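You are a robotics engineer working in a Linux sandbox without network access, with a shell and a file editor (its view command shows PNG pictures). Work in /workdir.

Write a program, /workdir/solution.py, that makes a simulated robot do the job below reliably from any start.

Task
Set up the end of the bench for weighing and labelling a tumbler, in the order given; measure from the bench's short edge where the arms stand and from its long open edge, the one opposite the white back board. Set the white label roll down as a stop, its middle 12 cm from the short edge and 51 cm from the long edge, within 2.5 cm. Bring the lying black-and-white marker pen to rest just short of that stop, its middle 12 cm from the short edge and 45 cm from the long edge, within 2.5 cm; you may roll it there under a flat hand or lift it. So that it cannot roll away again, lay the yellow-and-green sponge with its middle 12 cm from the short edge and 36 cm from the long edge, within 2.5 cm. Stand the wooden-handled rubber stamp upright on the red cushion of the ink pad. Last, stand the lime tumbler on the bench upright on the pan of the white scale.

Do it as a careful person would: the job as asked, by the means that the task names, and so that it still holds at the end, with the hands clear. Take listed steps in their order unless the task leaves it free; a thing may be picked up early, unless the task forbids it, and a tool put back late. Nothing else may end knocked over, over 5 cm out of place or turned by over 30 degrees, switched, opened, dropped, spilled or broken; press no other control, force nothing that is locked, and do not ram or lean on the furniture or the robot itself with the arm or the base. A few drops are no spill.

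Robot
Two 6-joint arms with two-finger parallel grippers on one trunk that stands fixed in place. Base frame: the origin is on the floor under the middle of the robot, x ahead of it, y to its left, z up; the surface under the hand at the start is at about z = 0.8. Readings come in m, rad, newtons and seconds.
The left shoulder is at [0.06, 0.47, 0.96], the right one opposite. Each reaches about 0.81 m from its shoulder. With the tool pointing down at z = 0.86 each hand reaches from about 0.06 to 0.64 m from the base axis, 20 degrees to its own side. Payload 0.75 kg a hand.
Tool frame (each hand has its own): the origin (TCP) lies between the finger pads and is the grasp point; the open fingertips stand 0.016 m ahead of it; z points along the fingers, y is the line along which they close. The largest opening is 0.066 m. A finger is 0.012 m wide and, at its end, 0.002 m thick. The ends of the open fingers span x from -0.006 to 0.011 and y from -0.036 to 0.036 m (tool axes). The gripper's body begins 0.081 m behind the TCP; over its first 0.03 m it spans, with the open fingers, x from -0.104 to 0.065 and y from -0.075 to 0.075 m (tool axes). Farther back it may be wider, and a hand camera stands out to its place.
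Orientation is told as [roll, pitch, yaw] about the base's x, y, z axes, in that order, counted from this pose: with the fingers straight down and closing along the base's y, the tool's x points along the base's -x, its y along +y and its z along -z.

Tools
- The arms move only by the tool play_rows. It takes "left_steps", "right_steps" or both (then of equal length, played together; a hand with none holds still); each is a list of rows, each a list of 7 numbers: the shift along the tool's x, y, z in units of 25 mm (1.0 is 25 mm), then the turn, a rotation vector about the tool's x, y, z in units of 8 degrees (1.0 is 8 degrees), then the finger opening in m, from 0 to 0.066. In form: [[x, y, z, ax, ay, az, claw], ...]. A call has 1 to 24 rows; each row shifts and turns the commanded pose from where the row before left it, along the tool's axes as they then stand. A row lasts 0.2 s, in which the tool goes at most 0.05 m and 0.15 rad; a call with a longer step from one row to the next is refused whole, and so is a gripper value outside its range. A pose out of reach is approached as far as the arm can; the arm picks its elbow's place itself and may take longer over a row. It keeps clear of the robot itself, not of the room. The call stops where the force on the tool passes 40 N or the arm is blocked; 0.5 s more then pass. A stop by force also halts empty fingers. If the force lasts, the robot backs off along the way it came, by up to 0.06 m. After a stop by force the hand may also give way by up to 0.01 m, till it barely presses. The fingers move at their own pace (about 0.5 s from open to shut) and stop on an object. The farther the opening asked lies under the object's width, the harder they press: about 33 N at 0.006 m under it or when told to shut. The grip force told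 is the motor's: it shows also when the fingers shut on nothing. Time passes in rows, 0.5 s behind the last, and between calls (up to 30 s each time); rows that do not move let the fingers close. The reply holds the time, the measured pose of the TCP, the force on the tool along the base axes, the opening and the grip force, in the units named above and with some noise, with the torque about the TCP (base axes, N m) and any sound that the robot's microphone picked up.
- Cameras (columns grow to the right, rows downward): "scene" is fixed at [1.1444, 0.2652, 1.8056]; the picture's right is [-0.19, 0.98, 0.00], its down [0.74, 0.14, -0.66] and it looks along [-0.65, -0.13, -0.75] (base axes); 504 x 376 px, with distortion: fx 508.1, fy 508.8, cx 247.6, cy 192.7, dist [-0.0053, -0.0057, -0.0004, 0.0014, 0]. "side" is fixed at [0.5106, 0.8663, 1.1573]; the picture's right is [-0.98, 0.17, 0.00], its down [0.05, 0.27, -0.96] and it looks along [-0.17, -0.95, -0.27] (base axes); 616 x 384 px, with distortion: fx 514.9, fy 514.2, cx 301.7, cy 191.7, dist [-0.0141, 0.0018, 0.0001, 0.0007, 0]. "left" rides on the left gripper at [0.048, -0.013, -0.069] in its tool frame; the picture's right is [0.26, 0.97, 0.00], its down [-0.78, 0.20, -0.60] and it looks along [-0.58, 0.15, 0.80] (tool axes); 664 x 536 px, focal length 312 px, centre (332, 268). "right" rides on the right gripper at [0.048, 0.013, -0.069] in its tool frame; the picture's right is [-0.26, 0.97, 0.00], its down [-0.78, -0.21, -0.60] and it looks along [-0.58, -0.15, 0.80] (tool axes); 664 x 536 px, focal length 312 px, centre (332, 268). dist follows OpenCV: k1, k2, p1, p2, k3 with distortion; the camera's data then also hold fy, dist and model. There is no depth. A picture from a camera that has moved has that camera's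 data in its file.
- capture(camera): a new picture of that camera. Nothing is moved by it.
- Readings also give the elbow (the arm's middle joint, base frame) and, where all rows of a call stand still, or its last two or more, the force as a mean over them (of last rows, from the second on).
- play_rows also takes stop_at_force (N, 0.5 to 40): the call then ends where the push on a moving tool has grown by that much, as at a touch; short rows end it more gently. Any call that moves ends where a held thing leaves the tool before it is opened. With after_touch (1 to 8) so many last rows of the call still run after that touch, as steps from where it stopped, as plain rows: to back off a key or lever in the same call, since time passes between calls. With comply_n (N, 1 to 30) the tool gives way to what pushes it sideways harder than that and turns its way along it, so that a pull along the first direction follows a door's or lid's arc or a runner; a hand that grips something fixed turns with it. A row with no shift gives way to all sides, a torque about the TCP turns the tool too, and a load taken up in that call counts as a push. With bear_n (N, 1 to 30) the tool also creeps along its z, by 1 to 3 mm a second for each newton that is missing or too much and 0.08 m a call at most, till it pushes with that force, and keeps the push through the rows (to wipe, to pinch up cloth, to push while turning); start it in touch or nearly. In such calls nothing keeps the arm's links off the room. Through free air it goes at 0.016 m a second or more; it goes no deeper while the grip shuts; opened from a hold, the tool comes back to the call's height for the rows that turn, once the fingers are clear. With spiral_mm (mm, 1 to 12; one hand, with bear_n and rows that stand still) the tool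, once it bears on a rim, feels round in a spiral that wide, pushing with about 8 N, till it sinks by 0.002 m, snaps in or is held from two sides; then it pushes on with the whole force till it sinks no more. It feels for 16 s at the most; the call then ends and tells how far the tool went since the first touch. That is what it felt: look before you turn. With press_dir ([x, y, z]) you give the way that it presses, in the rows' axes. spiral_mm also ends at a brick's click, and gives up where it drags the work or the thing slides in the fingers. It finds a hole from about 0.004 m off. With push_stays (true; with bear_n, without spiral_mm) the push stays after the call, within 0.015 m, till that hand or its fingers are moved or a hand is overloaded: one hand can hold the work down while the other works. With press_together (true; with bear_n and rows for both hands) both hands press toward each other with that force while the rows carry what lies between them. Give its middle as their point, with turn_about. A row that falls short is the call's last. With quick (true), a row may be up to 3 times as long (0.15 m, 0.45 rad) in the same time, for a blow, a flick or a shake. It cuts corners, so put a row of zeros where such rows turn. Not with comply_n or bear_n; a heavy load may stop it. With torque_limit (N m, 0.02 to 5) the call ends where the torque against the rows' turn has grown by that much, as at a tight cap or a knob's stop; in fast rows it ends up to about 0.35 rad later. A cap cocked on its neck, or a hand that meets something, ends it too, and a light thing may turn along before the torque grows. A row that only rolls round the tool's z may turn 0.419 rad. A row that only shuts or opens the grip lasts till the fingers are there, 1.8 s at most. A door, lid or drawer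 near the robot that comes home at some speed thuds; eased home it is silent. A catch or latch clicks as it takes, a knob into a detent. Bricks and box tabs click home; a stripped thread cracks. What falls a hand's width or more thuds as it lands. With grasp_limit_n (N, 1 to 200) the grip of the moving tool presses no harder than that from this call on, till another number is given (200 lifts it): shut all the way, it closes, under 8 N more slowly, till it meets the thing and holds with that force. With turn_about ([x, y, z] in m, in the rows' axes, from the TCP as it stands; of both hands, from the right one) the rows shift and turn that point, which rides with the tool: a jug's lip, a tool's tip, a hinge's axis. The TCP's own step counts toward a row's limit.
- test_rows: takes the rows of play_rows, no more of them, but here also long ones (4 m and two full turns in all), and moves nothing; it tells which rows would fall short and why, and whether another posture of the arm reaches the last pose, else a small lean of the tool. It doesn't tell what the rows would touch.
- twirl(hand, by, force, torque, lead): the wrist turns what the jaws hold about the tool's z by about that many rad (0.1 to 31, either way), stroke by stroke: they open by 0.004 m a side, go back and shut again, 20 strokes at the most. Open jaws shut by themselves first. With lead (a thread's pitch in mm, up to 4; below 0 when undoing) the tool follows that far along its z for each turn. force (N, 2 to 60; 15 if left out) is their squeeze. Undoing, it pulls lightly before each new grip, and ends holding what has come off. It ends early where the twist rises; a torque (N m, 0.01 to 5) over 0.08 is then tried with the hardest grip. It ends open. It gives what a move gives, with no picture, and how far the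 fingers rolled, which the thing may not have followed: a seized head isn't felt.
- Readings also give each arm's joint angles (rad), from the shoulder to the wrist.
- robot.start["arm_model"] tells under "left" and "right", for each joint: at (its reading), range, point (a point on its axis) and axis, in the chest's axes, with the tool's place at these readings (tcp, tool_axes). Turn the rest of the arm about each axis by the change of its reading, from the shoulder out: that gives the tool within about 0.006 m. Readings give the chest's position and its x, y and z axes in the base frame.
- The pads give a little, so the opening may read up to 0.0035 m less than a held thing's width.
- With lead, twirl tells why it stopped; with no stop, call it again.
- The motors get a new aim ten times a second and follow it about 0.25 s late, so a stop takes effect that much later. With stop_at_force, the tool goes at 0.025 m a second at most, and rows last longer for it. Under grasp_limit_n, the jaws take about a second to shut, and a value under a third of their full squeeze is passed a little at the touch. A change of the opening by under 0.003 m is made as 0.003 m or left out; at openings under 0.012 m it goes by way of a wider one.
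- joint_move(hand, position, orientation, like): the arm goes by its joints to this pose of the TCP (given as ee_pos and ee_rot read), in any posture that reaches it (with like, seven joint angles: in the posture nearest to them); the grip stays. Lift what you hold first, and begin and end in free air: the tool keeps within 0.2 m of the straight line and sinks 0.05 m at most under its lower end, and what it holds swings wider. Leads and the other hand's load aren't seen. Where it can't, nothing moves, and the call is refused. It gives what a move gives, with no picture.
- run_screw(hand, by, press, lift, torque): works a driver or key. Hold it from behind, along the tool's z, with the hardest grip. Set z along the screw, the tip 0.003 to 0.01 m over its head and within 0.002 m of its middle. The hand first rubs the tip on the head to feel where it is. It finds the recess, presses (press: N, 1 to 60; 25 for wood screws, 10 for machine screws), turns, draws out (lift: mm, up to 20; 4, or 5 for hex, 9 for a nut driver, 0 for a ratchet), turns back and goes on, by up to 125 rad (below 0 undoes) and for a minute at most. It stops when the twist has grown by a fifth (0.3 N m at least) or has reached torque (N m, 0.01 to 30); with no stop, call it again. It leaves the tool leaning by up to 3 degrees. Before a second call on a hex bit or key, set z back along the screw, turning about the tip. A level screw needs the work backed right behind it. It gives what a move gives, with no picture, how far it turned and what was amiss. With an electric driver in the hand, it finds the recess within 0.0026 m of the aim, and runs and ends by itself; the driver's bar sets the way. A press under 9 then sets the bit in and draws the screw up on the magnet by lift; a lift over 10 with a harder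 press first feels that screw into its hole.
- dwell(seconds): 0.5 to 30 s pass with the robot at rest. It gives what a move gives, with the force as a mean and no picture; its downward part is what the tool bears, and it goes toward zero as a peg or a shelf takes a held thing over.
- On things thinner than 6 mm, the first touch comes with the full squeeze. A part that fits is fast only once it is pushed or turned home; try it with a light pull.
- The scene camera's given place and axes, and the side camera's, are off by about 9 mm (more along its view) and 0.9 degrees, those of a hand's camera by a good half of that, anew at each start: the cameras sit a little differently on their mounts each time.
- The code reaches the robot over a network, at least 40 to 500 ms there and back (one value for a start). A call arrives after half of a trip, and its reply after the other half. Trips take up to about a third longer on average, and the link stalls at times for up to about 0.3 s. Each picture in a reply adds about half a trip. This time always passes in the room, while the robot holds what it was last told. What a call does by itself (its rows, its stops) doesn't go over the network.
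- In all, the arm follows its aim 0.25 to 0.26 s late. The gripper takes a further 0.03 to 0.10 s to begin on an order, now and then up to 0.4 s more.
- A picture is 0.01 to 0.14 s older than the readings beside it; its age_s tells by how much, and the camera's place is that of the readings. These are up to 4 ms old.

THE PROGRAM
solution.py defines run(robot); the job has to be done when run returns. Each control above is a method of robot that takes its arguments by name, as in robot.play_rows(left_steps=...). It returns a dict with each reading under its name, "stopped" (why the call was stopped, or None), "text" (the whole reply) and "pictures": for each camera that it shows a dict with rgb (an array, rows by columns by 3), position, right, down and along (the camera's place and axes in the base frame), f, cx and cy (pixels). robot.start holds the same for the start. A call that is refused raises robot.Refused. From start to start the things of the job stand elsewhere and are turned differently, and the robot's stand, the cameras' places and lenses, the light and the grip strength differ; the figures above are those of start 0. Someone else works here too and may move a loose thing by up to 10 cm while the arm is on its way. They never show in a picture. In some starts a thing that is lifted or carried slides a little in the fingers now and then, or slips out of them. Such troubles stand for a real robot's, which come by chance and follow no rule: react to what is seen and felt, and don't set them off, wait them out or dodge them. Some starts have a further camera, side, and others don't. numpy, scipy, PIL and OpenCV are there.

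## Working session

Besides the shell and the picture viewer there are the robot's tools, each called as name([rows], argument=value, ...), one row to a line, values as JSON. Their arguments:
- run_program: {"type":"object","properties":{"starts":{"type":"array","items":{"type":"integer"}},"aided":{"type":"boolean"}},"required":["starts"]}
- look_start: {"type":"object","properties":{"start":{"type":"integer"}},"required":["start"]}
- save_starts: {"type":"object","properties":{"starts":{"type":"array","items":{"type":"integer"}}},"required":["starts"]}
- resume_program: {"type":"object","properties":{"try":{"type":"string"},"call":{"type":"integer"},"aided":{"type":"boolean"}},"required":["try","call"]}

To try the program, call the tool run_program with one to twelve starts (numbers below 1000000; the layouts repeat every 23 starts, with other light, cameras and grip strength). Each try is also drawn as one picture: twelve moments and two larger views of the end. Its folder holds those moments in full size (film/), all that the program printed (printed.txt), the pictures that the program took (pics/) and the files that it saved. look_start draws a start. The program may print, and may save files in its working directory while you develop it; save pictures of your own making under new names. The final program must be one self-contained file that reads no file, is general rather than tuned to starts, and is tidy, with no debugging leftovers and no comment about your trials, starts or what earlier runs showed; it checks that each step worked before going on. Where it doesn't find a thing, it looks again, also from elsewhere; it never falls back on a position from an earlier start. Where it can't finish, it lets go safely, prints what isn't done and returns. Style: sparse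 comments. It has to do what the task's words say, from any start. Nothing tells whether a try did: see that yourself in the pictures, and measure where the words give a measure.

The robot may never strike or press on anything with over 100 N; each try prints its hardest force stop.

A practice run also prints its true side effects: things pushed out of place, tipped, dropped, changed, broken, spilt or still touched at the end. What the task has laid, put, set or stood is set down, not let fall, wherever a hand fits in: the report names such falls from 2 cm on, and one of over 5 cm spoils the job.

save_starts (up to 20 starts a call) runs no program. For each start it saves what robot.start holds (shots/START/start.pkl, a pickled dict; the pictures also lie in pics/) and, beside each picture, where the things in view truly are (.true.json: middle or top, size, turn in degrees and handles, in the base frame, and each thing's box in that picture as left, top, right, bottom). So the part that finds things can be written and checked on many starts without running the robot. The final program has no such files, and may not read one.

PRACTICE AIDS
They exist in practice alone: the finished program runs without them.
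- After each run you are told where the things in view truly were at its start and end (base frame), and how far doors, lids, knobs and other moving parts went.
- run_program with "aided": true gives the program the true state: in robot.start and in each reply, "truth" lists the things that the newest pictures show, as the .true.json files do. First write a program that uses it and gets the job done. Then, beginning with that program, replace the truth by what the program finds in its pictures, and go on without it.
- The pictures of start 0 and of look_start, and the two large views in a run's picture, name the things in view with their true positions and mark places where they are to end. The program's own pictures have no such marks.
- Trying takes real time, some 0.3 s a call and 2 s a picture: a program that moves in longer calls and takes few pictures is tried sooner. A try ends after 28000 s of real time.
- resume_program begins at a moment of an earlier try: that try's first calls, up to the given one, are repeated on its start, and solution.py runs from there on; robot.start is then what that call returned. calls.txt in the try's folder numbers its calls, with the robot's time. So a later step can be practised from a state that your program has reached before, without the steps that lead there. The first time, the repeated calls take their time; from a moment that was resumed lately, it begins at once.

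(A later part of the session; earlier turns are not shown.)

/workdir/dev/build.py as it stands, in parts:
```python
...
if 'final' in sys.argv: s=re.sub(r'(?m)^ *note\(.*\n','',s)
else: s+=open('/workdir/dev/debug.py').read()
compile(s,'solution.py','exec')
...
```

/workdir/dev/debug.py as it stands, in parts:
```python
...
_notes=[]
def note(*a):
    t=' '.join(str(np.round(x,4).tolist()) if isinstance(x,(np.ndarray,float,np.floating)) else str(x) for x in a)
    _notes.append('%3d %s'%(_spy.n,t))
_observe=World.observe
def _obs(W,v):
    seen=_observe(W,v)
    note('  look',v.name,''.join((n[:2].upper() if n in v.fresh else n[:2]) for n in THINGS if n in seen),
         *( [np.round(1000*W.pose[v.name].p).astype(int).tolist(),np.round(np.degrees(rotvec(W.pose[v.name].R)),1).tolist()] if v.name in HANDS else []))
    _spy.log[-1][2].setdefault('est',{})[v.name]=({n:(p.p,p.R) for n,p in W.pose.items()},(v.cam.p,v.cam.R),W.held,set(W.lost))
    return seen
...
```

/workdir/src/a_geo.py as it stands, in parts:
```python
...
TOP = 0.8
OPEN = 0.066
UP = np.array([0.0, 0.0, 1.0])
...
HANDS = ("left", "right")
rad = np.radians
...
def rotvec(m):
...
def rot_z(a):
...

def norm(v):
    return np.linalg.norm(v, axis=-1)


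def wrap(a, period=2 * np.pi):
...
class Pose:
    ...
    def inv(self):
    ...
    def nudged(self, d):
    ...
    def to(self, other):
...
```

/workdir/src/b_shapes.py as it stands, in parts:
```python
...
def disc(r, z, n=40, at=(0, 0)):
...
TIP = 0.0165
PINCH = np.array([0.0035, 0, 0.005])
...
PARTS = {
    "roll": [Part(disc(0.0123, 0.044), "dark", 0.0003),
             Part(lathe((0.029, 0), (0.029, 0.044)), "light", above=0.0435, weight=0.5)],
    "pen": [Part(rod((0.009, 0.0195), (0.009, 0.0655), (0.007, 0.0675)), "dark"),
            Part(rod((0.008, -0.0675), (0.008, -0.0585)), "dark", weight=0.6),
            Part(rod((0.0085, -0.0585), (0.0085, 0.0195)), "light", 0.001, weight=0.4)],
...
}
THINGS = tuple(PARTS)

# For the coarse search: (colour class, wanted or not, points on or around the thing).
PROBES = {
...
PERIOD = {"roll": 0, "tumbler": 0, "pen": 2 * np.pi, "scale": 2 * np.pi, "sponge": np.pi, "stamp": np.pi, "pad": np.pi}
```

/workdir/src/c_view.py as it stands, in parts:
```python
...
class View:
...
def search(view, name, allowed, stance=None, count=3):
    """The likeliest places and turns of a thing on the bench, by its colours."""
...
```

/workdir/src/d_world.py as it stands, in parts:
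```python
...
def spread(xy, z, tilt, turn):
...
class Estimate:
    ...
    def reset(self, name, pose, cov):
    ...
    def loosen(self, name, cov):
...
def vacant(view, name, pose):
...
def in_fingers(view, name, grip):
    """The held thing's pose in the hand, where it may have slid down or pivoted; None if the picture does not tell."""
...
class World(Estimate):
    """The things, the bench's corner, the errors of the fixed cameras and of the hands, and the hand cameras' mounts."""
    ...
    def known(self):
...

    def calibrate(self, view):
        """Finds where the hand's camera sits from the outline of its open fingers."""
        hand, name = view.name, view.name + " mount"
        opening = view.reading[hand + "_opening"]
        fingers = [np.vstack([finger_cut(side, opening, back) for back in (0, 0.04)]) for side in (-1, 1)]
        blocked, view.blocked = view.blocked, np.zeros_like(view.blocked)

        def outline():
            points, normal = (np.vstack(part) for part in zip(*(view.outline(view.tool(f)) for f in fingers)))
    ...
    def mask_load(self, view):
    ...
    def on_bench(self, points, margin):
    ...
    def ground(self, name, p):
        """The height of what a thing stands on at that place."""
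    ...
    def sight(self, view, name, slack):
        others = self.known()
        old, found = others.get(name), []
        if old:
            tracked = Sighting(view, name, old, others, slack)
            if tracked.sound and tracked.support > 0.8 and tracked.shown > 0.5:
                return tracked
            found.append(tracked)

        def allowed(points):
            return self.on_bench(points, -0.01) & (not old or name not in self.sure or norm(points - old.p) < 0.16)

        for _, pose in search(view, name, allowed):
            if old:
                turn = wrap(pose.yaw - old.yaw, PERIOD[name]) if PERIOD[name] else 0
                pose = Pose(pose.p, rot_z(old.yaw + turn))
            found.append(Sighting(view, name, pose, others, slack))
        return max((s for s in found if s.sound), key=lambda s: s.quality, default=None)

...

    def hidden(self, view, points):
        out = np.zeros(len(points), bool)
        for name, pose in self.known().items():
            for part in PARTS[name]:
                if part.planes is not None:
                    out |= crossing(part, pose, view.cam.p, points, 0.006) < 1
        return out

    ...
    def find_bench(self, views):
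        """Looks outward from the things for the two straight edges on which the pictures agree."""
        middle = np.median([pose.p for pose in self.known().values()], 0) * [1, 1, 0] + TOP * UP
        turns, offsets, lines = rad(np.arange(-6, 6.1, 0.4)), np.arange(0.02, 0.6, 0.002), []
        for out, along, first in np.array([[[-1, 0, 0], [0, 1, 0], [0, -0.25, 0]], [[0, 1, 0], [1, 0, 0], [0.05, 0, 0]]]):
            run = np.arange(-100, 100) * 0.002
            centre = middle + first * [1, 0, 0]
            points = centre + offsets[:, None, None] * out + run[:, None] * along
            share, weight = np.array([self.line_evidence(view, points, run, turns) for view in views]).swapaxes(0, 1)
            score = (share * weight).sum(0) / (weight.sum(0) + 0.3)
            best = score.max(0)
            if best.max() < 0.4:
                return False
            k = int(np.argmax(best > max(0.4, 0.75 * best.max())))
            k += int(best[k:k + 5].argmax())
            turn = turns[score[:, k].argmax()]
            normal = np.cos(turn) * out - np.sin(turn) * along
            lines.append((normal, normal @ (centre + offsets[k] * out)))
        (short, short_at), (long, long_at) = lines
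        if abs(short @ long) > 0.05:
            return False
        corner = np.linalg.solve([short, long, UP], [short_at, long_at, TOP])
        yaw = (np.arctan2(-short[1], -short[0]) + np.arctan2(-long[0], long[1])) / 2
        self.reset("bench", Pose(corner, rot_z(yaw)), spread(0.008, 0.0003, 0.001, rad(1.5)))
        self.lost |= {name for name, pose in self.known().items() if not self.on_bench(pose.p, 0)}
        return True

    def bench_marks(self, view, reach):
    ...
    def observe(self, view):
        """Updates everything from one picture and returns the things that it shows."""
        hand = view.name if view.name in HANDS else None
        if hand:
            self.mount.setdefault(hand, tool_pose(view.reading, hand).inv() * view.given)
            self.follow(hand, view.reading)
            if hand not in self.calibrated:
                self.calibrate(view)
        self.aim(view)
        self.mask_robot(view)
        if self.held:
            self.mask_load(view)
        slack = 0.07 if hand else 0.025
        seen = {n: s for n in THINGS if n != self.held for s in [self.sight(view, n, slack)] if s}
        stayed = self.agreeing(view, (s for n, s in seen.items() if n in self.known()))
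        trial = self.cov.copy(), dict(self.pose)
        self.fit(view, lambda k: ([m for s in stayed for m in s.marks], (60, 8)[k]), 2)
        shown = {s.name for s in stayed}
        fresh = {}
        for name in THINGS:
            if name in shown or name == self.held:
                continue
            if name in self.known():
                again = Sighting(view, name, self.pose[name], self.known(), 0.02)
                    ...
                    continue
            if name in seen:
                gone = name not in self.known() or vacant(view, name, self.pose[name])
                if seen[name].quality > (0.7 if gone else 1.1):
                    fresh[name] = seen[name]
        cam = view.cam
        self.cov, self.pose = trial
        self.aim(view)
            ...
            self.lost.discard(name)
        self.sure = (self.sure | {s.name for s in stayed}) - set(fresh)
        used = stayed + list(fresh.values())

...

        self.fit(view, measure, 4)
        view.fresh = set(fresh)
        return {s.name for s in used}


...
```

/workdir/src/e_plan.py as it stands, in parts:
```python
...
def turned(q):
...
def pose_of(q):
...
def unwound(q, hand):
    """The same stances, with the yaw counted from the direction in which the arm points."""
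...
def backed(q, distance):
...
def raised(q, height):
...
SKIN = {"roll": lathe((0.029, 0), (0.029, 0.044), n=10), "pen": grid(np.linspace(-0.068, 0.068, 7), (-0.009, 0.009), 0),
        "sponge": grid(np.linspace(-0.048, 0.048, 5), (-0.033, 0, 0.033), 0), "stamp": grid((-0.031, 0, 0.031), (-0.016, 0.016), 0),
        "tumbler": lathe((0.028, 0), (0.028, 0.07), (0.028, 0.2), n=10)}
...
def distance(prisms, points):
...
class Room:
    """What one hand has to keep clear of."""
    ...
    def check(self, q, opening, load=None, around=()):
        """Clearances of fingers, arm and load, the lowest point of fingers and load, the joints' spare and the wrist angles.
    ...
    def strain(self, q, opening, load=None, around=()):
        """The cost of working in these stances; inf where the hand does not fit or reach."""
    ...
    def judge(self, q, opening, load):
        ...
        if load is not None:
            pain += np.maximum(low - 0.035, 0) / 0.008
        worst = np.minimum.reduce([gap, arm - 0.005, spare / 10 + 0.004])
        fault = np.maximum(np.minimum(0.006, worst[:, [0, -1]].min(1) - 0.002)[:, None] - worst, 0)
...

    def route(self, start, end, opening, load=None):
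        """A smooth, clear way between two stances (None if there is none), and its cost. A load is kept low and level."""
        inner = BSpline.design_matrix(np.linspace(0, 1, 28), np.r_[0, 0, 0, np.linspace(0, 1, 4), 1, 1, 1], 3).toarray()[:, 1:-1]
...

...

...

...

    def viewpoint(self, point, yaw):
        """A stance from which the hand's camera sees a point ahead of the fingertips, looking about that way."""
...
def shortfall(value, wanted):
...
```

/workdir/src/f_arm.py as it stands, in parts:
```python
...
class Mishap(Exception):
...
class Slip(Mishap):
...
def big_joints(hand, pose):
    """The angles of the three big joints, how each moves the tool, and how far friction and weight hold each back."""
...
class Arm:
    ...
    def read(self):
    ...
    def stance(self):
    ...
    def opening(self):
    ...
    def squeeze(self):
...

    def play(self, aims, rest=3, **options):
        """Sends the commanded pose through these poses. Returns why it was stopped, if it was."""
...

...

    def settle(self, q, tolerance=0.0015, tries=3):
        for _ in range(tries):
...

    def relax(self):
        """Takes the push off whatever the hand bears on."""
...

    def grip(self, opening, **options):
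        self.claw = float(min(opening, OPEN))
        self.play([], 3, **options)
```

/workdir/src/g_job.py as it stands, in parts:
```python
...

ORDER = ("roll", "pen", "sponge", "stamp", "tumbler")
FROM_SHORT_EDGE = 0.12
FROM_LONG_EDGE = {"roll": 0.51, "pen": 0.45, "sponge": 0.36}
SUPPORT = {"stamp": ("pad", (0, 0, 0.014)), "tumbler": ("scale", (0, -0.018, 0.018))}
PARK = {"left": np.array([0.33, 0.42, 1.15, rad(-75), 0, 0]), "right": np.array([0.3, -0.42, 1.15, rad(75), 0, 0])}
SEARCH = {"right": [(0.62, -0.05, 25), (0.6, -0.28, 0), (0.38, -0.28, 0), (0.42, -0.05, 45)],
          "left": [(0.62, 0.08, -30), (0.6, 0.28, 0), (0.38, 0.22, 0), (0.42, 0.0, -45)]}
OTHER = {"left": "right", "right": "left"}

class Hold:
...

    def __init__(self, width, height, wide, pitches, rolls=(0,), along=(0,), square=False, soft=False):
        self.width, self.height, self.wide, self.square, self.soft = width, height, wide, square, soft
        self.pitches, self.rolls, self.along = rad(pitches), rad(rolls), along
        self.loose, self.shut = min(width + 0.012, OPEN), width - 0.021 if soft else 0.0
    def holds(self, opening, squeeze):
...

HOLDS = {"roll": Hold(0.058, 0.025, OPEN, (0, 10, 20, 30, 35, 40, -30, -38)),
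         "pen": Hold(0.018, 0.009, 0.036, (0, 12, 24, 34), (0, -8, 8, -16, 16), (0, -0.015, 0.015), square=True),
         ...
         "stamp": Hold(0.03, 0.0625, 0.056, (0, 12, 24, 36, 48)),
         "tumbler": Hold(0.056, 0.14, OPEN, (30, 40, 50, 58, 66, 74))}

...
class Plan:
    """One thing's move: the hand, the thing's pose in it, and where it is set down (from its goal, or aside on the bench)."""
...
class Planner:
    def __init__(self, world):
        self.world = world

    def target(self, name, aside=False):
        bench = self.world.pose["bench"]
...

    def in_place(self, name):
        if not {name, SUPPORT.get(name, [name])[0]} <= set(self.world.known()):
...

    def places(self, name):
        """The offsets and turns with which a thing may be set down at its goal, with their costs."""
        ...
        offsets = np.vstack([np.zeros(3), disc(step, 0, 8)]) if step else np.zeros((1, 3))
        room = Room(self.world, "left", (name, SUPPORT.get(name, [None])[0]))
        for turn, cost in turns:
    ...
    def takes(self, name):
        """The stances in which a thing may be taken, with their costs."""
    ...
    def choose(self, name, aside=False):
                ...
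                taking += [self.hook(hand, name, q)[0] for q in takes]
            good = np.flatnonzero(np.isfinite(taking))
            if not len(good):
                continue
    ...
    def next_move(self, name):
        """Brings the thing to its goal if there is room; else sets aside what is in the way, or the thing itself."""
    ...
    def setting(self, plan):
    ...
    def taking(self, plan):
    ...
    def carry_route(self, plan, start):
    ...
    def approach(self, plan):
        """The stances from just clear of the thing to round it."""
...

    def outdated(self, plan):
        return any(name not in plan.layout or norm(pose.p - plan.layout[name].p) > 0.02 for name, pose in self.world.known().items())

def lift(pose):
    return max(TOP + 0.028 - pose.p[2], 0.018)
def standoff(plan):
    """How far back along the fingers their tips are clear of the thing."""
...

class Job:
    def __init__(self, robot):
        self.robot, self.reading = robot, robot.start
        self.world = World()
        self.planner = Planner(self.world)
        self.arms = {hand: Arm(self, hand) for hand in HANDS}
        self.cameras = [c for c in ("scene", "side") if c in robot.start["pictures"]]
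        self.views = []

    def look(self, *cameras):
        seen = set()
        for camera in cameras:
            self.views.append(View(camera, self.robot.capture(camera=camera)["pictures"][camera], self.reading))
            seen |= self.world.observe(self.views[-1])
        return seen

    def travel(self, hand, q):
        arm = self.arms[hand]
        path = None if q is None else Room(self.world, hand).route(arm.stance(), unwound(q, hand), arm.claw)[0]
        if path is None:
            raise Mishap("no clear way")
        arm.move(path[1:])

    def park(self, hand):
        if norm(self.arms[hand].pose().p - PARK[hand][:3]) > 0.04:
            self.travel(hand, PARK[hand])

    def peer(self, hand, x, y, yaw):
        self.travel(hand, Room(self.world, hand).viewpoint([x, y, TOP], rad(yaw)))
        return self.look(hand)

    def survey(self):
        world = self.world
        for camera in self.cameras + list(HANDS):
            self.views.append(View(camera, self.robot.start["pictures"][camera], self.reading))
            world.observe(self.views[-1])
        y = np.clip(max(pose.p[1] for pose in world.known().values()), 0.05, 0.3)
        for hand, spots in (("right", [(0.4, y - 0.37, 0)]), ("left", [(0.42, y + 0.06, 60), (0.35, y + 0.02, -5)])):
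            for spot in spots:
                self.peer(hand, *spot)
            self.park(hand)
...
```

```bash
cd /workdir && export OMP_NUM_THREADS=1 OPENBLAS_NUM_THREADS=1 && cp -r src /tmp/src_ctx3 && python - <<'EOF'
p='/workdir/src/d_world.py'; s=open(p).read()
s=s.replace('''        for _, pose in search(view, name, allowed):''','''        for _, pose in search(view, name, allowed, count=6 if name == "scale" else 3):''')
s=s.replace('''        if self.held:
            self.mask_load(view)
''','''        if self.held:
            if hand == self.grip[0] and self.held in UPRIGHT:
                self.grip = hand, in_fingers(view, self.held, self.grip[1]) or self.grip[1]
            self.mask_load(view)
''')
old=s[s.index("            if name in seen:\n                gone"):s.index("        cam = view.cam\n")]
new='''            if name in seen and self.convincing(view, seen[name]):
                fresh[name] = seen[name]
'''
s=s.replace(old,new)
s=s.replace('''    def hidden(self, view, points):''','''    def convincing(self, view, sighting):
        """Whether a sighting is good enough to replace what is known of the thing's place."""
        name, old = sighting.name, self.known().get(sighting.name)
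        if old is None or vacant(view, name, old):
            return sighting.quality > 0.9 and sighting.shown > 0.45
        return sighting.quality > 1.1 and sighting.shown > 0.55 and (name not in self.sure or norm(sighting.pose.p - old.p) < 0.05)

    def hidden(self, view, points):''')
s=s.replace('''        self.sure = (self.sure | {s.name for s in stayed}) - set(fresh)
''','''        self.sure = (self.sure | {s.name for s in stayed if s.quality > 0.85}) - set(fresh)
''')
s=s.replace('''        view.fresh = set(fresh)
''','''        self.far = max([self.far] + [pose.p[0] + 0.07 for name, pose in self.known().items() if name in self.sure])
        note("  look", view.name, " ".join((s.name[:2].upper() if s.name in fresh else s.name[:2]) + "%.1f" % s.quality for s in used))
''')
s=s.replace('''        self.lost |= {name for name, pose in self.known().items() if not self.on_bench(pose.p, 0)}
''','''        self.lost |= {name for name, pose in self.known().items() if not self.on_bench(pose.p, 0)}
        self.sure -= self.lost
''')
s=s.replace('''    def calibrate(self, view):''','''    def release(self, pose, doubt):
        name, self.held = self.held, None
        place = Pose([*pose.p[:2], self.ground(name, pose.p)], upright(pose.R))
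        self.reset(name, place, spread(doubt, 0.0003, 0.003, 20 * doubt if PERIOD[name] else 0))
        self.sure.discard(name)

    def calibrate(self, view):''')
open(p,'w').write(s)

p='/workdir/src/a_geo.py'; s=open(p).read()
s=s.replace('''def norm(v):''','''def upright(R):
    """The nearest orientation that is not tilted."""
    return rot_z(np.arctan2(R[1, 0] - R[0, 1], R[0, 0] + R[1, 1]))


def norm(v):''')
open(p,'w').write(s)
p='/workdir/src/b_shapes.py'; s=open(p).read()
s=s.replace('THINGS = tuple(PARTS)\n','THINGS = tuple(PARTS)\nUPRIGHT = ("roll", "stamp", "tumbler")\n')
open(p,'w').write(s)

p='/workdir/src/e_plan.py'; s=open(p).read()
s=s.replace('''            pain += np.maximum(low - 0.035, 0) / 0.008
''','''            below = (load @ turned(q).swapaxes(-1, -2) + q[..., None, :3]) * [1, 1, 0] + TOP * UP
            pain += np.maximum(low - 0.035, 0) / 0.008 + 1.5 * shortfall(distance(self.prisms, below).min(-1).clip(0), 0.015)
''')
s=s.replace("A load is kept low and level.","A load is kept low, and\n        beside things rather than over them.")
open(p,'w').write(s)

p='/workdir/src/f_arm.py'; s=open(p).read()
old=s[s.index("    def play(self"):s.index("    def settle(")]
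new='''    def laden(self):
        return self.squeeze() > 1.5 and self.opening() > 0.004

    def play(self, aims, rest=3):
        """Sends the commanded pose through these poses. Returns False if a load's shifting stopped it on the way."""
        robot, rows, aimed = self.job.robot, [], self.aimed
        for aim in list(aims) + [aims[-1] if len(aims) else aimed] * rest:
            start, whole = aimed, aimed.to(aim)
            count = int(max(norm(whole[:3]) / 0.048, norm(whole[3:]) / 0.145)) + 1
            for k in range(1, count + 1):
                before, aimed = aimed, start.nudged(whole * k / count)
                step = before.inv() * aimed
                rows.append(([*map(float, step.p / 0.025), *map(float, rotvec(step.R) / rad(8)), self.claw], aimed))
        for k in range(0, len(rows), 24):
            steps, aims = zip(*rows[k:k + 24])
            try:
                self.job.reading = robot.play_rows(**{self.hand + "_steps": list(steps)})
            except robot.Refused as refusal:
                raise Mishap(f"a move was refused: {refusal}") from None
            self.aimed = aims[-1]
            stopped = self.job.reading["stopped"] or ("out of reach" in self.job.reading["text"] and "a pose is out of reach")
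            if stopped:
                note("  STOPPED", stopped, self.opening(), self.squeeze())
                _, _, band, sag = big_joints(self.hand, self.read())
                self.aimed, self.lean = self.read(), np.clip(-sag / band, -1, 1)
                if "left the tool" not in stopped:
                    raise Mishap(stopped.split(";")[0])
                self.job.reading = robot.dwell(seconds=0.6)
                if self.world.held and not self.laden():
                    raise Slip(f"the {self.world.held} slipped out of the fingers")
                return False
        return True

    def aims(self, path, speed):
        """The commands that take the true tool along a path of stances, easing in and out and leading the joints' friction."""
        path = np.vstack([self.stance(), path])
        step = np.diff(path, axis=0)
        run = np.r_[0, np.cumsum(np.maximum(norm(step[:, :3]) / speed, np.abs(step[:, 3:]).sum(1) / min(0.13, 6 * speed)) + 1e-9)]
        count = int(np.ceil(run[-1])) + (3 if run[-1] > 2 else 1 if run[-1] > 0.3 else 0)
        pace = np.minimum(np.minimum(np.arange(1, count + 1) / 2, np.arange(count, 0, -1) / 4), 1)
        at = np.cumsum(pace) / pace.sum() * run[-1]
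        angles, twists, band, sag = big_joints(self.hand, self.read())
        lag = self.read().to(self.aimed) - (self.lean * band + sag) @ twists
        error, aims = self.world.pose[self.hand], []
        for q in np.stack([np.interp(at, run, column) for column in path.T], -1):
            pose, before = Pose(q[:3] - error.p, error.R.T @ turned(q)), angles
            angles, twists, band, sag = big_joints(self.hand, pose)
            self.lean = np.clip(self.lean + (angles - before) / rad(0.05), -1, 1)
            aims.append(pose.nudged(lag + (self.lean * band + sag) @ twists))
        return aims

    def move(self, path, speed=0.03, rest=3):
        path = np.atleast_2d(path)
        for _ in range(5):
            if self.play(self.aims(path, speed), rest):
                note("    move", speed, "miss", (self.pose().to(pose_of(path[-1])) * [1000, 1000, 1000, 57, 57, 57]).round(1))
                return
            path = path[min(norm(path[:, :3] - self.stance()[:3]).argmin() + 1, len(path) - 1):]
        raise Mishap("the load does not sit still in the fingers")

'''
s=s.replace(old,new)
s=s.replace('''    def grip(self, opening, **options):
        self.claw = float(min(opening, OPEN))
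        self.play([], 3, **options)''','''    def grip(self, opening):
        self.claw = float(min(opening, OPEN))
        if not self.play([]):
            self.play([])''')
open(p,'w').write(s)

p='/workdir/src/g_job.py'; s=open(p).read()
head=s[:s.index("class Job:")]
head=head.replace('''SEARCH = {"right": [(0.62, -0.05, 25), (0.6, -0.28, 0), (0.38, -0.28, 0), (0.42, -0.05, 45)],
          "left": [(0.62, 0.08, -30), (0.6, 0.28, 0), (0.38, 0.22, 0), (0.42, 0.0, -45)]}
''','''# Hand, point on the bench and direction of view, for a search of the whole work area.
SWEEP = [("right", 0.62, -0.05, 25), ("right", 0.6, -0.28, 0), ("right", 0.38, -0.28, 0), ("right", 0.42, -0.05, 45),
         ("left", 0.62, 0.08, -30), ("left", 0.6, 0.28, 0), ("left", 0.38, 0.22, 0), ("left", 0.42, 0.0, -45)]
''')
head=head.replace('''square=False, soft=False):
        self.width, self.height, self.wide, self.square, self.soft = width, height, wide, square, soft
''','''square=False, soft=False, leg=np.inf):
        self.width, self.height, self.wide, self.square, self.soft, self.leg = width, height, wide, square, soft, leg
''').replace("(0, 10, 20, 30, 35, 40, -30, -38)),","(0, 10, 20, 30, 35, 40, -30, -38), leg=0.1),").replace("(30, 40, 50, 58, 66, 74))}","(30, 40, 50, 58, 66, 74), leg=0.04)}")
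head=head.replace('''        self.world = world

    def target''','''        self.world, self.failed = world, []

    def target''')
old=head[head.index("    def in_place("):head.index("    def places(")]
head=head.replace(old,'''    def in_place(self, name, tolerance):
        if not set(involved(name)) <= self.world.sure:
            return False
        there = self.target(name).inv() * self.world.pose[name]
        if name == "stamp":
            return (np.abs(there(SKIN[name])[:, :2]) < np.add((0.035, 0.017), tolerance)).all()
        return norm(there.p[:2]) < tolerance + (0.025 if name == "tumbler" else 0)

''')
head=head.replace('''Room(self.world, "left", (name, SUPPORT.get(name, [None])[0]))''','''Room(self.world, "left", involved(name))''')
head=head.replace('''            good = np.flatnonzero(np.isfinite(taking))
''','''            for q in (q for h, q in self.failed if h == hand):
                taking += 3 * ((norm(takes[:, :3] - q[:3]) < 0.025) & (np.abs(wrap(takes[:, 3] - q[3])) < rad(25))) * (1 + (np.abs(takes[:, 5] - q[5]) < 0.1))
            good = np.flatnonzero(np.isfinite(taking))
''')
old=head[head.index("    def outdated("):head.index("def lift(")]
head=head.replace(old,'''    def exits(self, plan, q):
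        """The ways out from round a sponge, best first. The fingers still brush it, so they leave along its length."""
        room, rise = Room(self.world, plan.hand, (plan.name,)), TOP + 0.035 - pose_of(q)([0.0085, 0, TIP])[2]
        ends = [raised(q, rise) + np.r_[np.cos(q[3]), np.sin(q[3]), 0, 0, 0, 0] * rise * slope for slope in (-2.1, 2.1, 0)]
        costs = [room.strain(np.linspace(q, end, 6)[1:], OPEN).mean() + extra for end, extra in zip(ends, (0, 1, 5))]
        return [ends[k] for k in np.argsort(costs) if np.isfinite(costs[k]) or k == 2]

    def fit(self, plan):
        """The cost of setting the held thing down as planned; inf if there is no room for it or for the hand."""
        q, goal = self.setting(plan), self.goal(plan)
        room = Room(self.world, plan.hand, (plan.name,) if plan.aside else involved(plan.name))
        if distance(room.prisms, goal(SKIN[plan.name])).min() < 0.001 or not self.world.on_bench(goal.p, 0.03):
            return np.inf
        return Room(self.world, plan.hand, (plan.name,)).strain(np.array([backed(q, d) for d in (0, 0.03, 0.06)]), plan.hold.loose).mean()

    def refuge(self, plan, pose):
        """The plan that sets the held thing down at the nearest place where it can stand, which may be its goal."""
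        bench = self.target(plan.name, True)
        offsets = np.vstack([np.zeros(3)] + [disc(r, 0, 12) for r in (0.015, 0.03, 0.05, 0.075, 0.1, 0.13, 0.17)])
        places = [bench.inv() * Pose([*(pose.p + offset)[:2], TOP], upright(pose.R)) for offset in offsets]
        plans = [Plan(plan.name, plan.hand, plan.grip, place, True, plan.layout) for place in places] + [plan]
        costs = [0.01 * self.fit(p) + norm((self.goal(p).p - pose.p)[:2]) - 0.04 * (not p.aside) for p in plans]
        return plans[int(np.argmin(costs))]

    def outdated(self, plan):
        moves = (plan.layout[name].to(pose) if name in plan.layout else np.ones(6) for name, pose in self.world.known().items())
        return any(norm(move[:2]) > 0.02 or abs(move[5]) > rad(20) for move in moves)


def involved(name):
    return (name, SUPPORT[name][0]) if name in SUPPORT else (name,)


''')
job='''class Job:
    def __init__(self, robot):
        self.robot, self.reading = robot, robot.start
        self.world = World()
        self.planner = Planner(self.world)
        self.arms = {hand: Arm(self, hand) for hand in HANDS}
        self.cameras = [c for c in ("scene", "side") if c in robot.start["pictures"]]
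        self.views = []

    def look(self, *cameras, pictures=None):
        seen = set()
        for camera in cameras:
            view = View(camera, (pictures or self.robot.capture(camera=camera)["pictures"])[camera], self.reading)
            seen |= self.world.observe(view)
            if "bench" not in self.world.pose:
                self.views.append(view)
        return seen

    def travel(self, hand, q):
        arm = self.arms[hand]
        path = None if q is None else Room(self.world, hand).route(arm.stance(), unwound(q, hand), arm.claw)[0]
        if path is None:
            raise Mishap("there is no clear way")
        arm.move(path[1:])

    def park(self, *hands):
        for hand in hands:
            arm = self.arms[hand]
            if norm(arm.pose().p - PARK[hand][:3]) > 0.04:
                try:
                    self.travel(hand, PARK[hand])
                except Mishap:
                    arm.move(raised(arm.stance(), 0.05), 0.015)
                    self.travel(hand, PARK[hand])

    def peer(self, hand, x, y, yaw):
        with suppress(Mishap):
            self.travel(hand, Room(self.world, hand).viewpoint([x, y, TOP], rad(yaw)))
        self.look(hand)

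    def survey(self):
        world = self.world
        self.look(*self.cameras, *HANDS, pictures=self.robot.start["pictures"])
        y = np.clip(max((pose.p[1] for pose in world.known().values()), default=0.15), 0.05, 0.3)
        for hand, spots in (("right", [(0.4, y - 0.37, 0)]), ("left", [(0.42, y + 0.06, 60), (0.35, y + 0.02, -5)])):
            for spot in spots:
                self.peer(hand, *spot)
            self.park(hand)
            self.look(hand)
        self.look(*self.cameras)
        spots = list(SWEEP)
        while not (world.known() and world.find_bench(self.views)):
            if not spots:
                raise Mishap("the bench's edges were not found")
            self.park(OTHER[spots[0][0]])
            self.peer(*spots.pop(0))
        with suppress(Mishap):
            self.find(*THINGS)

    def find(self, *names):
        """Looks again, from more and more places, until these things have been seen where they are believed to be."""
        world, tried = self.world, []
        if not set(names) <= world.sure:
            self.look(*self.cameras)
        while missing := [name for name in names if name not in world.sure]:
            near = [("left" if pose.p[1] > 0 else "right", *pose.p[:2], yaw)
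                    for name, pose in world.known().items() if name in missing for yaw in (0, 50, -50)]
            spots = [s for s in near + SWEEP if not any(s[::3] == t[::3] and norm(np.subtract(s[1:3], t[1:3])) < 0.03 for t in tried)]
            if not spots or len(tried) > 16:
                raise Mishap("the " + " and the ".join(missing) + " cannot be found")
            note("FIND", missing, spots[0])
            tried.append(spots[0])
            self.park(OTHER[spots[0][0]])
            self.peer(*spots[0])
            if not set(names) <= world.sure:
                self.look(*self.cameras)

    def line_up(self, plan):
        """Brings the open hand to just before the thing, guided by its camera."""
        world, planner, arm, name = self.world, self.planner, self.arms[plan.hand], plan.name
        self.park(OTHER[plan.hand])
        arm.claw = OPEN
        self.travel(plan.hand, backed(planner.approach(plan)[0], 0.06))
        for _ in range(2):
            world.loosen(name, spread(0.002, 0, 0, rad(2) if PERIOD[name] else 0))
            if name not in self.look(plan.hand):
                world.sure.discard(name)
                raise Mishap(f"the {name} is not where it was")
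            if planner.outdated(plan):
                raise Mishap("something has moved")
            arm.settle(planner.approach(plan)[0], 0.0012)

    def take(self, plan):
        world, arm, name, hold = self.world, self.arms[plan.hand], plan.name, plan.hold
        path = self.planner.approach(plan)
        world.sure.discard(name)
        if hold.wide < OPEN:
            arm.grip(hold.wide)
        for q in path[1:-1]:
            arm.move(q, 0.004)
        arm.move(path[-1], 0.007)
        arm.settle(path[-1], 0.0025, 1)
        arm.grip(hold.shut)
        note("  gripped", arm.opening(), arm.squeeze(), 1000 * arm.pose().to(pose_of(path[-1])))
        if not hold.holds(arm.opening(), arm.squeeze()):
            raise Mishap(f"the fingers did not get the {name}")
        plan.grip = arm.pose().inv() * world.pose[name]
        plan.grip.p[1] -= plan.grip([0, 0, hold.height])[1]
        world.held, world.grip = name, (plan.hand, plan.grip)

    def slid(self, plan):
        """Feels and looks whether the thing is still held as it was; if it has slid, the plan takes over its new pose."""
        if not self.arms[plan.hand].laden():
            raise Slip(f"the {plan.name} slipped out of the fingers")
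        self.look(plan.hand)
        change = self.world.grip[1] * plan.grip.inv()
        note("  held", self.arms[plan.hand].opening(), self.arms[plan.hand].squeeze(), (1000 * (change(PINCH) - PINCH)).round(1), np.degrees(rotvec(change.R)).round(1))
        if norm(change(PINCH) - PINCH) < 0.006 and norm(rotvec(change.R)) < rad(6.5):
            return False
        plan.grip = self.world.grip[1]
        return True

    def carry(self, plan, upset=False):
        """Carries the thing to above its place in legs, watching it and the place. If it slides, or the place cannot
        be reached, it goes to the nearest free place instead. Returns the plan that it ends with."""
        planner, arm, way = self.planner, self.arms[plan.hand], None
        if not upset:
            arm.move(raised(arm.stance(), lift(self.world.pose[plan.name])), 0.01)
        for _ in range(30):
            arrived = way is not None and not len(way)
            if arrived:
                self.look("scene")
            upset = self.slid(plan) or upset
            if not upset and (way is None or planner.outdated(plan)):
                plan.layout, way = self.world.known(), planner.carry_route(plan, arm.stance())[0]
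                upset, arrived = way is None or np.isinf(planner.fit(plan)), False
            if upset:
                plan, upset, arrived = planner.refuge(plan, arm.pose() * plan.grip), False, False
                miss = (arm.pose() * plan.grip).to(planner.goal(plan))
                note("  REFUGE", plan.aside, (miss * [1000, 1000, 1000, 57, 57, 57]).round(1))
                if norm(miss[:2]) < 0.006 and norm(miss[3:]) < rad(5):
                    break
                near, _, low, _, _ = Room(self.world, plan.hand, (plan.name,)).check(arm.stance(), arm.opening(), plan.grip(SKIN[plan.name]))
                arm.move(raised(arm.stance(), np.clip(0.015 - min(near, low), 0, 0.02)), 0.008)
                plan.layout, way = self.world.known(), planner.carry_route(plan, arm.stance())[0]
                if way is None:
                    raise Mishap(f"there is no way to set the {plan.name} down")
            if arrived:
                break
            run = np.cumsum(norm(np.diff(np.vstack([arm.stance(), way]), axis=0) * [1, 1, 1, 0.03, 0.15, 0.15]))
            count = np.searchsorted(run, run[-1] / max(np.ceil(run[-1] / plan.hold.leg), 1)) + 1
            arm.move(way[:count], 0.02)
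            way = way[count:]
        return plan

    def set_down(self, plan, q):
        """Lowers the hand until it falls behind its command: then the thing stands."""
        arm = self.arms[plan.hand]
        if arm.stance()[2] > q[2] + 0.012:
            arm.move(raised(q, 0.012), 0.008)
            arm.settle(raised(q, 0.01), 0.002, 1)
        for depth in (0.006, 0.011, 0.016):
            arm.move(raised(q, -depth), 0.004)
            if arm.stance()[2] > q[2] - depth + 0.003:
                break
        note("  set", 1000 * arm.pose().to(pose_of(q)))
        arm.relax()

    def let_go(self, plan):
        world, arm = self.world, self.arms[plan.hand]
        q, held = arm.stance(), world.held and arm.laden()
        if world.held:
            world.release(arm.pose() * plan.grip, 0.005 if held else 0.02)
        arm.grip(plan.hold.loose)
        if plan.hold.soft and held:
            for end in (self.planner.exits(plan, q) * 4)[:4]:
                arm.move([end, raised(end, 0.015)], 0.01 if norm((end - q)[:2]) > 0.01 else 0.045)
                if plan.name in self.look(plan.hand) and plan.name in world.sure:
                    break
                note("  HANGING")
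                arm.move([end, q], 0.01)
                arm.grip(0.05)
                arm.grip(OPEN)
            arm.move(raised(arm.stance(), 0.04), 0.015)
        else:
            arm.move(backed(arm.stance(), standoff(plan)), 0.01, rest=0)
            arm.claw = OPEN
            arm.move(backed(arm.stance(), 0.04), 0.015)
        self.look(plan.hand)

    def put_down(self, plan):
        """After a mishap: sets down what is still held, at a free place if the arm gets there."""
        arm = self.arms[plan.hand]
        if self.world.held and arm.laden():
            with suppress(Mishap):
                plan = self.carry(plan, upset=True)
            with suppress(Mishap):
                pose = arm.pose() * plan.grip
                self.set_down(plan, raised(arm.stance(), self.world.ground(plan.name, pose.p) - pose(SKIN[plan.name])[:, 2].min()))
        return plan

    def shift(self, plan):
        self.line_up(plan)
        try:
            self.take(plan)
            plan = self.carry(plan)
            self.set_down(plan, self.planner.setting(plan))
        except Mishap:
            plan = self.put_down(plan)
            raise
        finally:
            self.let_go(plan)

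    def bring(self, name):
        """Moves a thing to its goal, again and again until it is seen to be there."""
        world, planner = self.world, self.planner
        for _ in range(10):
            self.find(*involved(name))
            plan = planner.next_move(name)
            if plan is None:
                raise Mishap(f"there is no way to take the {name}")
            take = planner.taking(plan)
            note("PLAN", plan.name, plan.hand, "aside" * plan.aside, np.degrees(take[3:]).round())
            try:
                self.shift(plan)
            except Mishap as mishap:
                note("MISHAP", mishap)
                planner.failed.append((plan.hand, take))
            self.look(*self.cameras)
            self.find(plan.name, *involved(name))
            if planner.in_place(name, 0.015):
                note("PLACED", name, 1000 * (planner.target(name).inv() * world.pose[name]).p)
                return
        raise Mishap(f"the {name} did not come to its place")

    def undone(self):
        return [name for name in ORDER if "bench" not in self.world.pose or not self.planner.in_place(name, 0.021)]

    def work(self):
        """Does the steps in order, and starts again from any that has come undone."""
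        self.survey()
        step = 0
        for _ in range(12):
            self.bring(ORDER[step])
            step += 1
            if step == len(ORDER):
                self.park(*HANDS)
                self.world.sure -= set(ORDER)
                self.look(*self.cameras, *HANDS)
            self.find(*(n for name in ORDER[:step] for n in involved(name)))
            step = min([step] + [ORDER.index(name) for name in self.undone()])
            if step == len(ORDER):
                return


def run(robot):
    job = Job(robot)
    try:
        job.work()
    except Mishap as mishap:
        print("Stopped:", mishap)
    for hand in HANDS:
        with suppress(Mishap):
            job.park(hand)
    undone = job.undone()
    print("Not done: " + "; ".join(STEPS[name] for name in undone) if undone else "All five things are in place.")
'''
head=head.replace('''ORDER = ("roll", "pen", "sponge", "stamp", "tumbler")
''','''STEPS = {"roll": "set the label roll down as a stop", "pen": "bring the pen to rest short of it", "sponge": "lay the sponge before the pen",
         "stamp": "stand the stamp on the ink pad's cushion", "tumbler": "stand the tumbler on the scale"}
ORDER = tuple(STEPS)
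''')
open(p,'w').write(head)
open('/workdir/src/h_job.py','w').write(job)
p='/workdir/src/a_geo.py'; s=open(p).read()
open(p,'w').write("from contextlib import suppress\n\n"+s)

p='/workdir/dev/debug.py'; s=open(p).read()
old=s[s.index("    note('  look'"):s.index("    _spy.log[-1][2].setdefault")]
s=s.replace(old,"    if v.name in HANDS: _notes[-1]+='  %s %s'%(np.round(1000*W.pose[v.name].p).astype(int).tolist(),np.round(np.degrees(rotvec(W.pose[v.name].R)),1).tolist())\n")
s=s.replace("    _notes.append('%3d %s'%(_spy.n,t))","    _notes.append('%3d %s'%(_spy.n,t))\n    if t.split()[0] in ('MISHAP','REFUGE','HANGING'): print(_notes[-1][:110])")
open(p,'w').write(s)
EOF
python dev/build.py && (python dev/t12.py 0 12 q > /tmp/a.txt & python dev/t12.py 12 23 q > /tmp/b.txt; wait); cat /tmp/a.txt /tmp/b.txt | cut -c1-260
```

```text
1703 lines
0 ro r c1.3 y108>75 r0 p19  gap30,39 h28 | pe l c3.4 y0>0 r-7 p12 o gap14,47 h29 | sp l c1.1 y0>0 r0 p9  gap23,32 h34 | st r c2.2 y40>48 r0 p36  gap16,26 h35 | tu l c1.5 y-26>-20 r0 p40  gap15,36 h35
1 ro r c0.4 y42>54 r0 p0  gap24,40 h31 | pe r c2.8 y0>0 r0 p24 o gap18,35 h30 | sp l c4.2 y0>-11 r0 p38  gap32,61 h28 | st r c3.2 y64>35 r0 p36  gap16,32 h35 | tu r c2.7 y56>34 r0 p50  gap15,53 h35
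2 ro r c1.0 y79>74 r0 p-30  gap42,46 h28 | pe r c1.7 y0>0 r-7 p0 o gap20,35 h28 | sp l c4.3 y0>-11 r0 p38  gap34,61 h31 | st r c1.5 y-36>-18 r0 p12  gap11,48 h35 | tu r c2.1 y4>19 r0 p50  gap15,60 h35
3 ro r c1.4 y118>104 r0 p-30  gap31,33 h28 | pe r c2.6 y0>0 r0 p24 o gap20,41 h28 | sp l c1.0 y0>0 r0 p9  gap41,57 h28 | st r c2.9 y-19>-22 r0 p36  gap16,26 h35 | tu r c3.0 y14>24 r0 p49 o gap15,76 h35
4 ro r c1.2 y104>104 r0 p-29  gap33,35 h28 | pe r c3.1 y0>-6 r-7 p24  gap19,31 h28 | sp l c4.6 y0>-11 r0 p38  gap43,61 h31 | st r c2.3 y-46>27 r0 p23  gap16,27 h35 | tu r c2.0 y5>15 r0 p50  gap15,62 h35
5 ro r c0.2 y20>29 r0 p0  gap55,68 h28 | pe r c2.4 y0>0 r0 p24 o gap20,41 h28 | sp l c4.1 y0>-11 r0 p38  gap32,61 h29 | st r c2.2 y2>-60 r0 p24  gap16,28 h35 | tu r c1.9 y15>24 r0 p50  gap15,57 h35
6 ro r c0.2 y75>75 r0 p0  gap49,31 h28 | pe l c3.3 y0>-13 r-7 p24  gap20,37 h30 | sp l c1.1 y0>0 r0 p9  gap34,34 h28 | st r c6.0 y-103>48 r0 p36  gap16,25 h35 | tu r c2.6 y9>34 r0 p50  gap14,81 h35
7 ro r c0.3 y60>59 r0 p0  gap42,45 h28 | pe r c1.9 y0>0 r-7 p12  gap15,34 h28 | sp l c4.2 y0>-11 r0 p38  gap38,61 h28 | st r c2.6 y52>11 r0 p36  gap16,29 h35 | tu r c2.1 y0>20 r0 p50  gap15,113 h35
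8 ro r c0.3 y63>75 r0 p0  gap59,37 h29 | pe l c3.4 y0>-7 r-7 p34  gap19,31 h31 | sp l c1.3 y0>0 r0 p19  gap41,33 h28 | st r c2.3 y45>-43 r0 p12  gap11,44 h35 | tu r c2.5 y71>44 r0 p49  gap15,46 h35
9 ro r c3.5 y102>105 r0 p-29  gap4,8 h35 | pe r c2.1 y0>0 r0 p12 o gap21,28 h30 | sp l c1.4 y0>0 r0 p19  gap41,41 h28 | st r c1.8 y23>-31 r0 p24  gap16,36 h35 | tu r c2.3 y21>39 r0 p50  gap15,51 h35
10 ro r c1.3 y118>104 r0 p-29  gap37,39 h28 | pe r c1.9 y0>0 r0 p12 o gap21,39 h30 | sp l c4.6 y0>-11 r0 p38  gap26,61 h34 | st r c1.4 y44>-1 r0 p12  gap15,25 h35 | tu r c1.9 y43>35 r0 p39  gap15,32 h35
11 ro r c0.1 y34>34 r0 p0  gap53,44 h28 | pe l c3.2 y0>-7 r-15 p24  gap17,38 h28 | sp l c1.3 y0>0 r0 p19  gap41,41 h32 | st r c3.3 y8>13 r0 p36  gap16,22 h35 | tu r c2.7 y21>39 r0 p50 o gap15,101 h35
12 ro r c1.9 y146>134 r0 p-30  gap12,29 h35 | pe l c3.3 y0>-13 r-7 p24  gap20,45 h28 | sp l c1.0 y0>0 r0 p9  gap34,45 h30 | st r c1.8 y25>-33 r0 p24  gap16,35 h35 | tu r c2.8 y35>29 r0 p50 o gap15,71 h35
13 ro r c2.2 y134>130 r0 p-38  gap24,24 h28 | pe r c2.5 y0>0 r0 p24 o gap20,34 h28 | sp l c1.1 y0>0 r0 p9  gap41,55 h28 | st r c4.2 y81>-22 r0 p36  gap16,26 h35 | tu r c3.5 y4>30 r0 p50 o gap15,79 h35
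14 ro r c1.2 y131>130 r0 p-30  gap35,43 h28 | pe r c2.8 y0>0 r-7 p24 o gap21,26 h31 | sp l c1.0 y0>0 r0 p9  gap41,51 h28 | st r c2.6 y51>-2 r0 p24  gap16,29 h35 | tu r c2.9 y17>29 r0 p50 o gap15,77 h35
15 ro r c0.1 y53>44 r0 p0  gap74,86 h28 | pe l c6.2 y0>0 r-15 p12  gap7,11 h46 | sp l c6.1 y0>12 r0 p29  gap15,15 h36 | st r c3.0 y25>19 r0 p47  gap7,29 h35 | tu l c1.2 y-31>-30 r0 p29  gap14,40 h35
16 ro r c0.3 y14>29 r0 p0  gap26,35 h32 | pe l c3.4 y0>-13 r-7 p24  gap20,56 h28 | sp l c1.3 y0>0 r0 p9  gap34,25 h32 | st r c1.8 y-9>-8 r0 p24  gap16,25 h35 | tu r c2.3 y11>30 r0 p50  gap15,55 h35
17 ro r c1.2 y112>115 r0 p-29  gap46,53 h28 | pe r c1.6 y0>0 r-7 p0  gap16,41 h28 | sp l c4.2 y0>-11 r0 p38  gap38,61 h32 | st r c3.6 y-46>-20 r0 p48  gap16,33 h35 | tu r c2.4 y6>34 r0 p50  gap15,111 h35
18 st r cinf y31>29 r0 p0 ASIDE[  70. -620.] gap22,48 h29 | ro r c2.2 y100>105 r0 p-38  gap2,19 h28 | pe r c4.6 y0>-13 r7 p34  gap18,48 h29 | sp l c2.3 y0>-12 r0 p29  gap43,74 h28 | st r c3.2 y-60>41 r0 p24  gap16,29 h35 | tu r c2.8 y18>24 r0 p50 o gap15,73 h3
19 ro r c0.1 y34>45 r0 p0  gap83,65 h28 | pe l c5.5 y0>-14 r-15 p34  gap17,54 h29 | sp l c2.3 y0>-11 r0 p29  gap43,74 h28 | st r c3.0 y0>5 r0 p24  gap16,21 h35 | tu r c2.0 y14>35 r0 p49  gap15,53 h35
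20 ro r c0.4 y-13>-10 r0 p0  gap56,37 h28 | pe r c2.7 y0>0 r0 p24 o gap20,28 h31 | sp r c4.2 y0>0 r0 p38  gap40,61 h28 | st r c3.8 y-108>37 r0 p24  gap16,35 h35 | tu r c2.7 y8>19 r0 p49  gap15,60 h35
21 ro r c1.2 y93>79 r0 p-29  gap20,27 h28 | pe r c4.6 y0>-14 r7 p34  gap18,47 h28 | sp l c3.1 y0>0 r0 p38  gap26,59 h29 | st r c2.2 y-18>-30 r0 p24  gap16,26 h35 | tu r c2.7 y19>20 r0 p50 o gap15,75 h35
22 ro r c0.2 y53>55 r0 p0  gap28,32 h28 | pe r c1.9 y0>0 r0 p12 o gap21,38 h28 | sp l c1.9 y0>0 r0 p29  gap41,43 h30 | st r c2.1 y-43>-26 r0 p24  gap16,34 h35 | tu r c2.1 y24>29 r0 p50  gap15,55 h35
```

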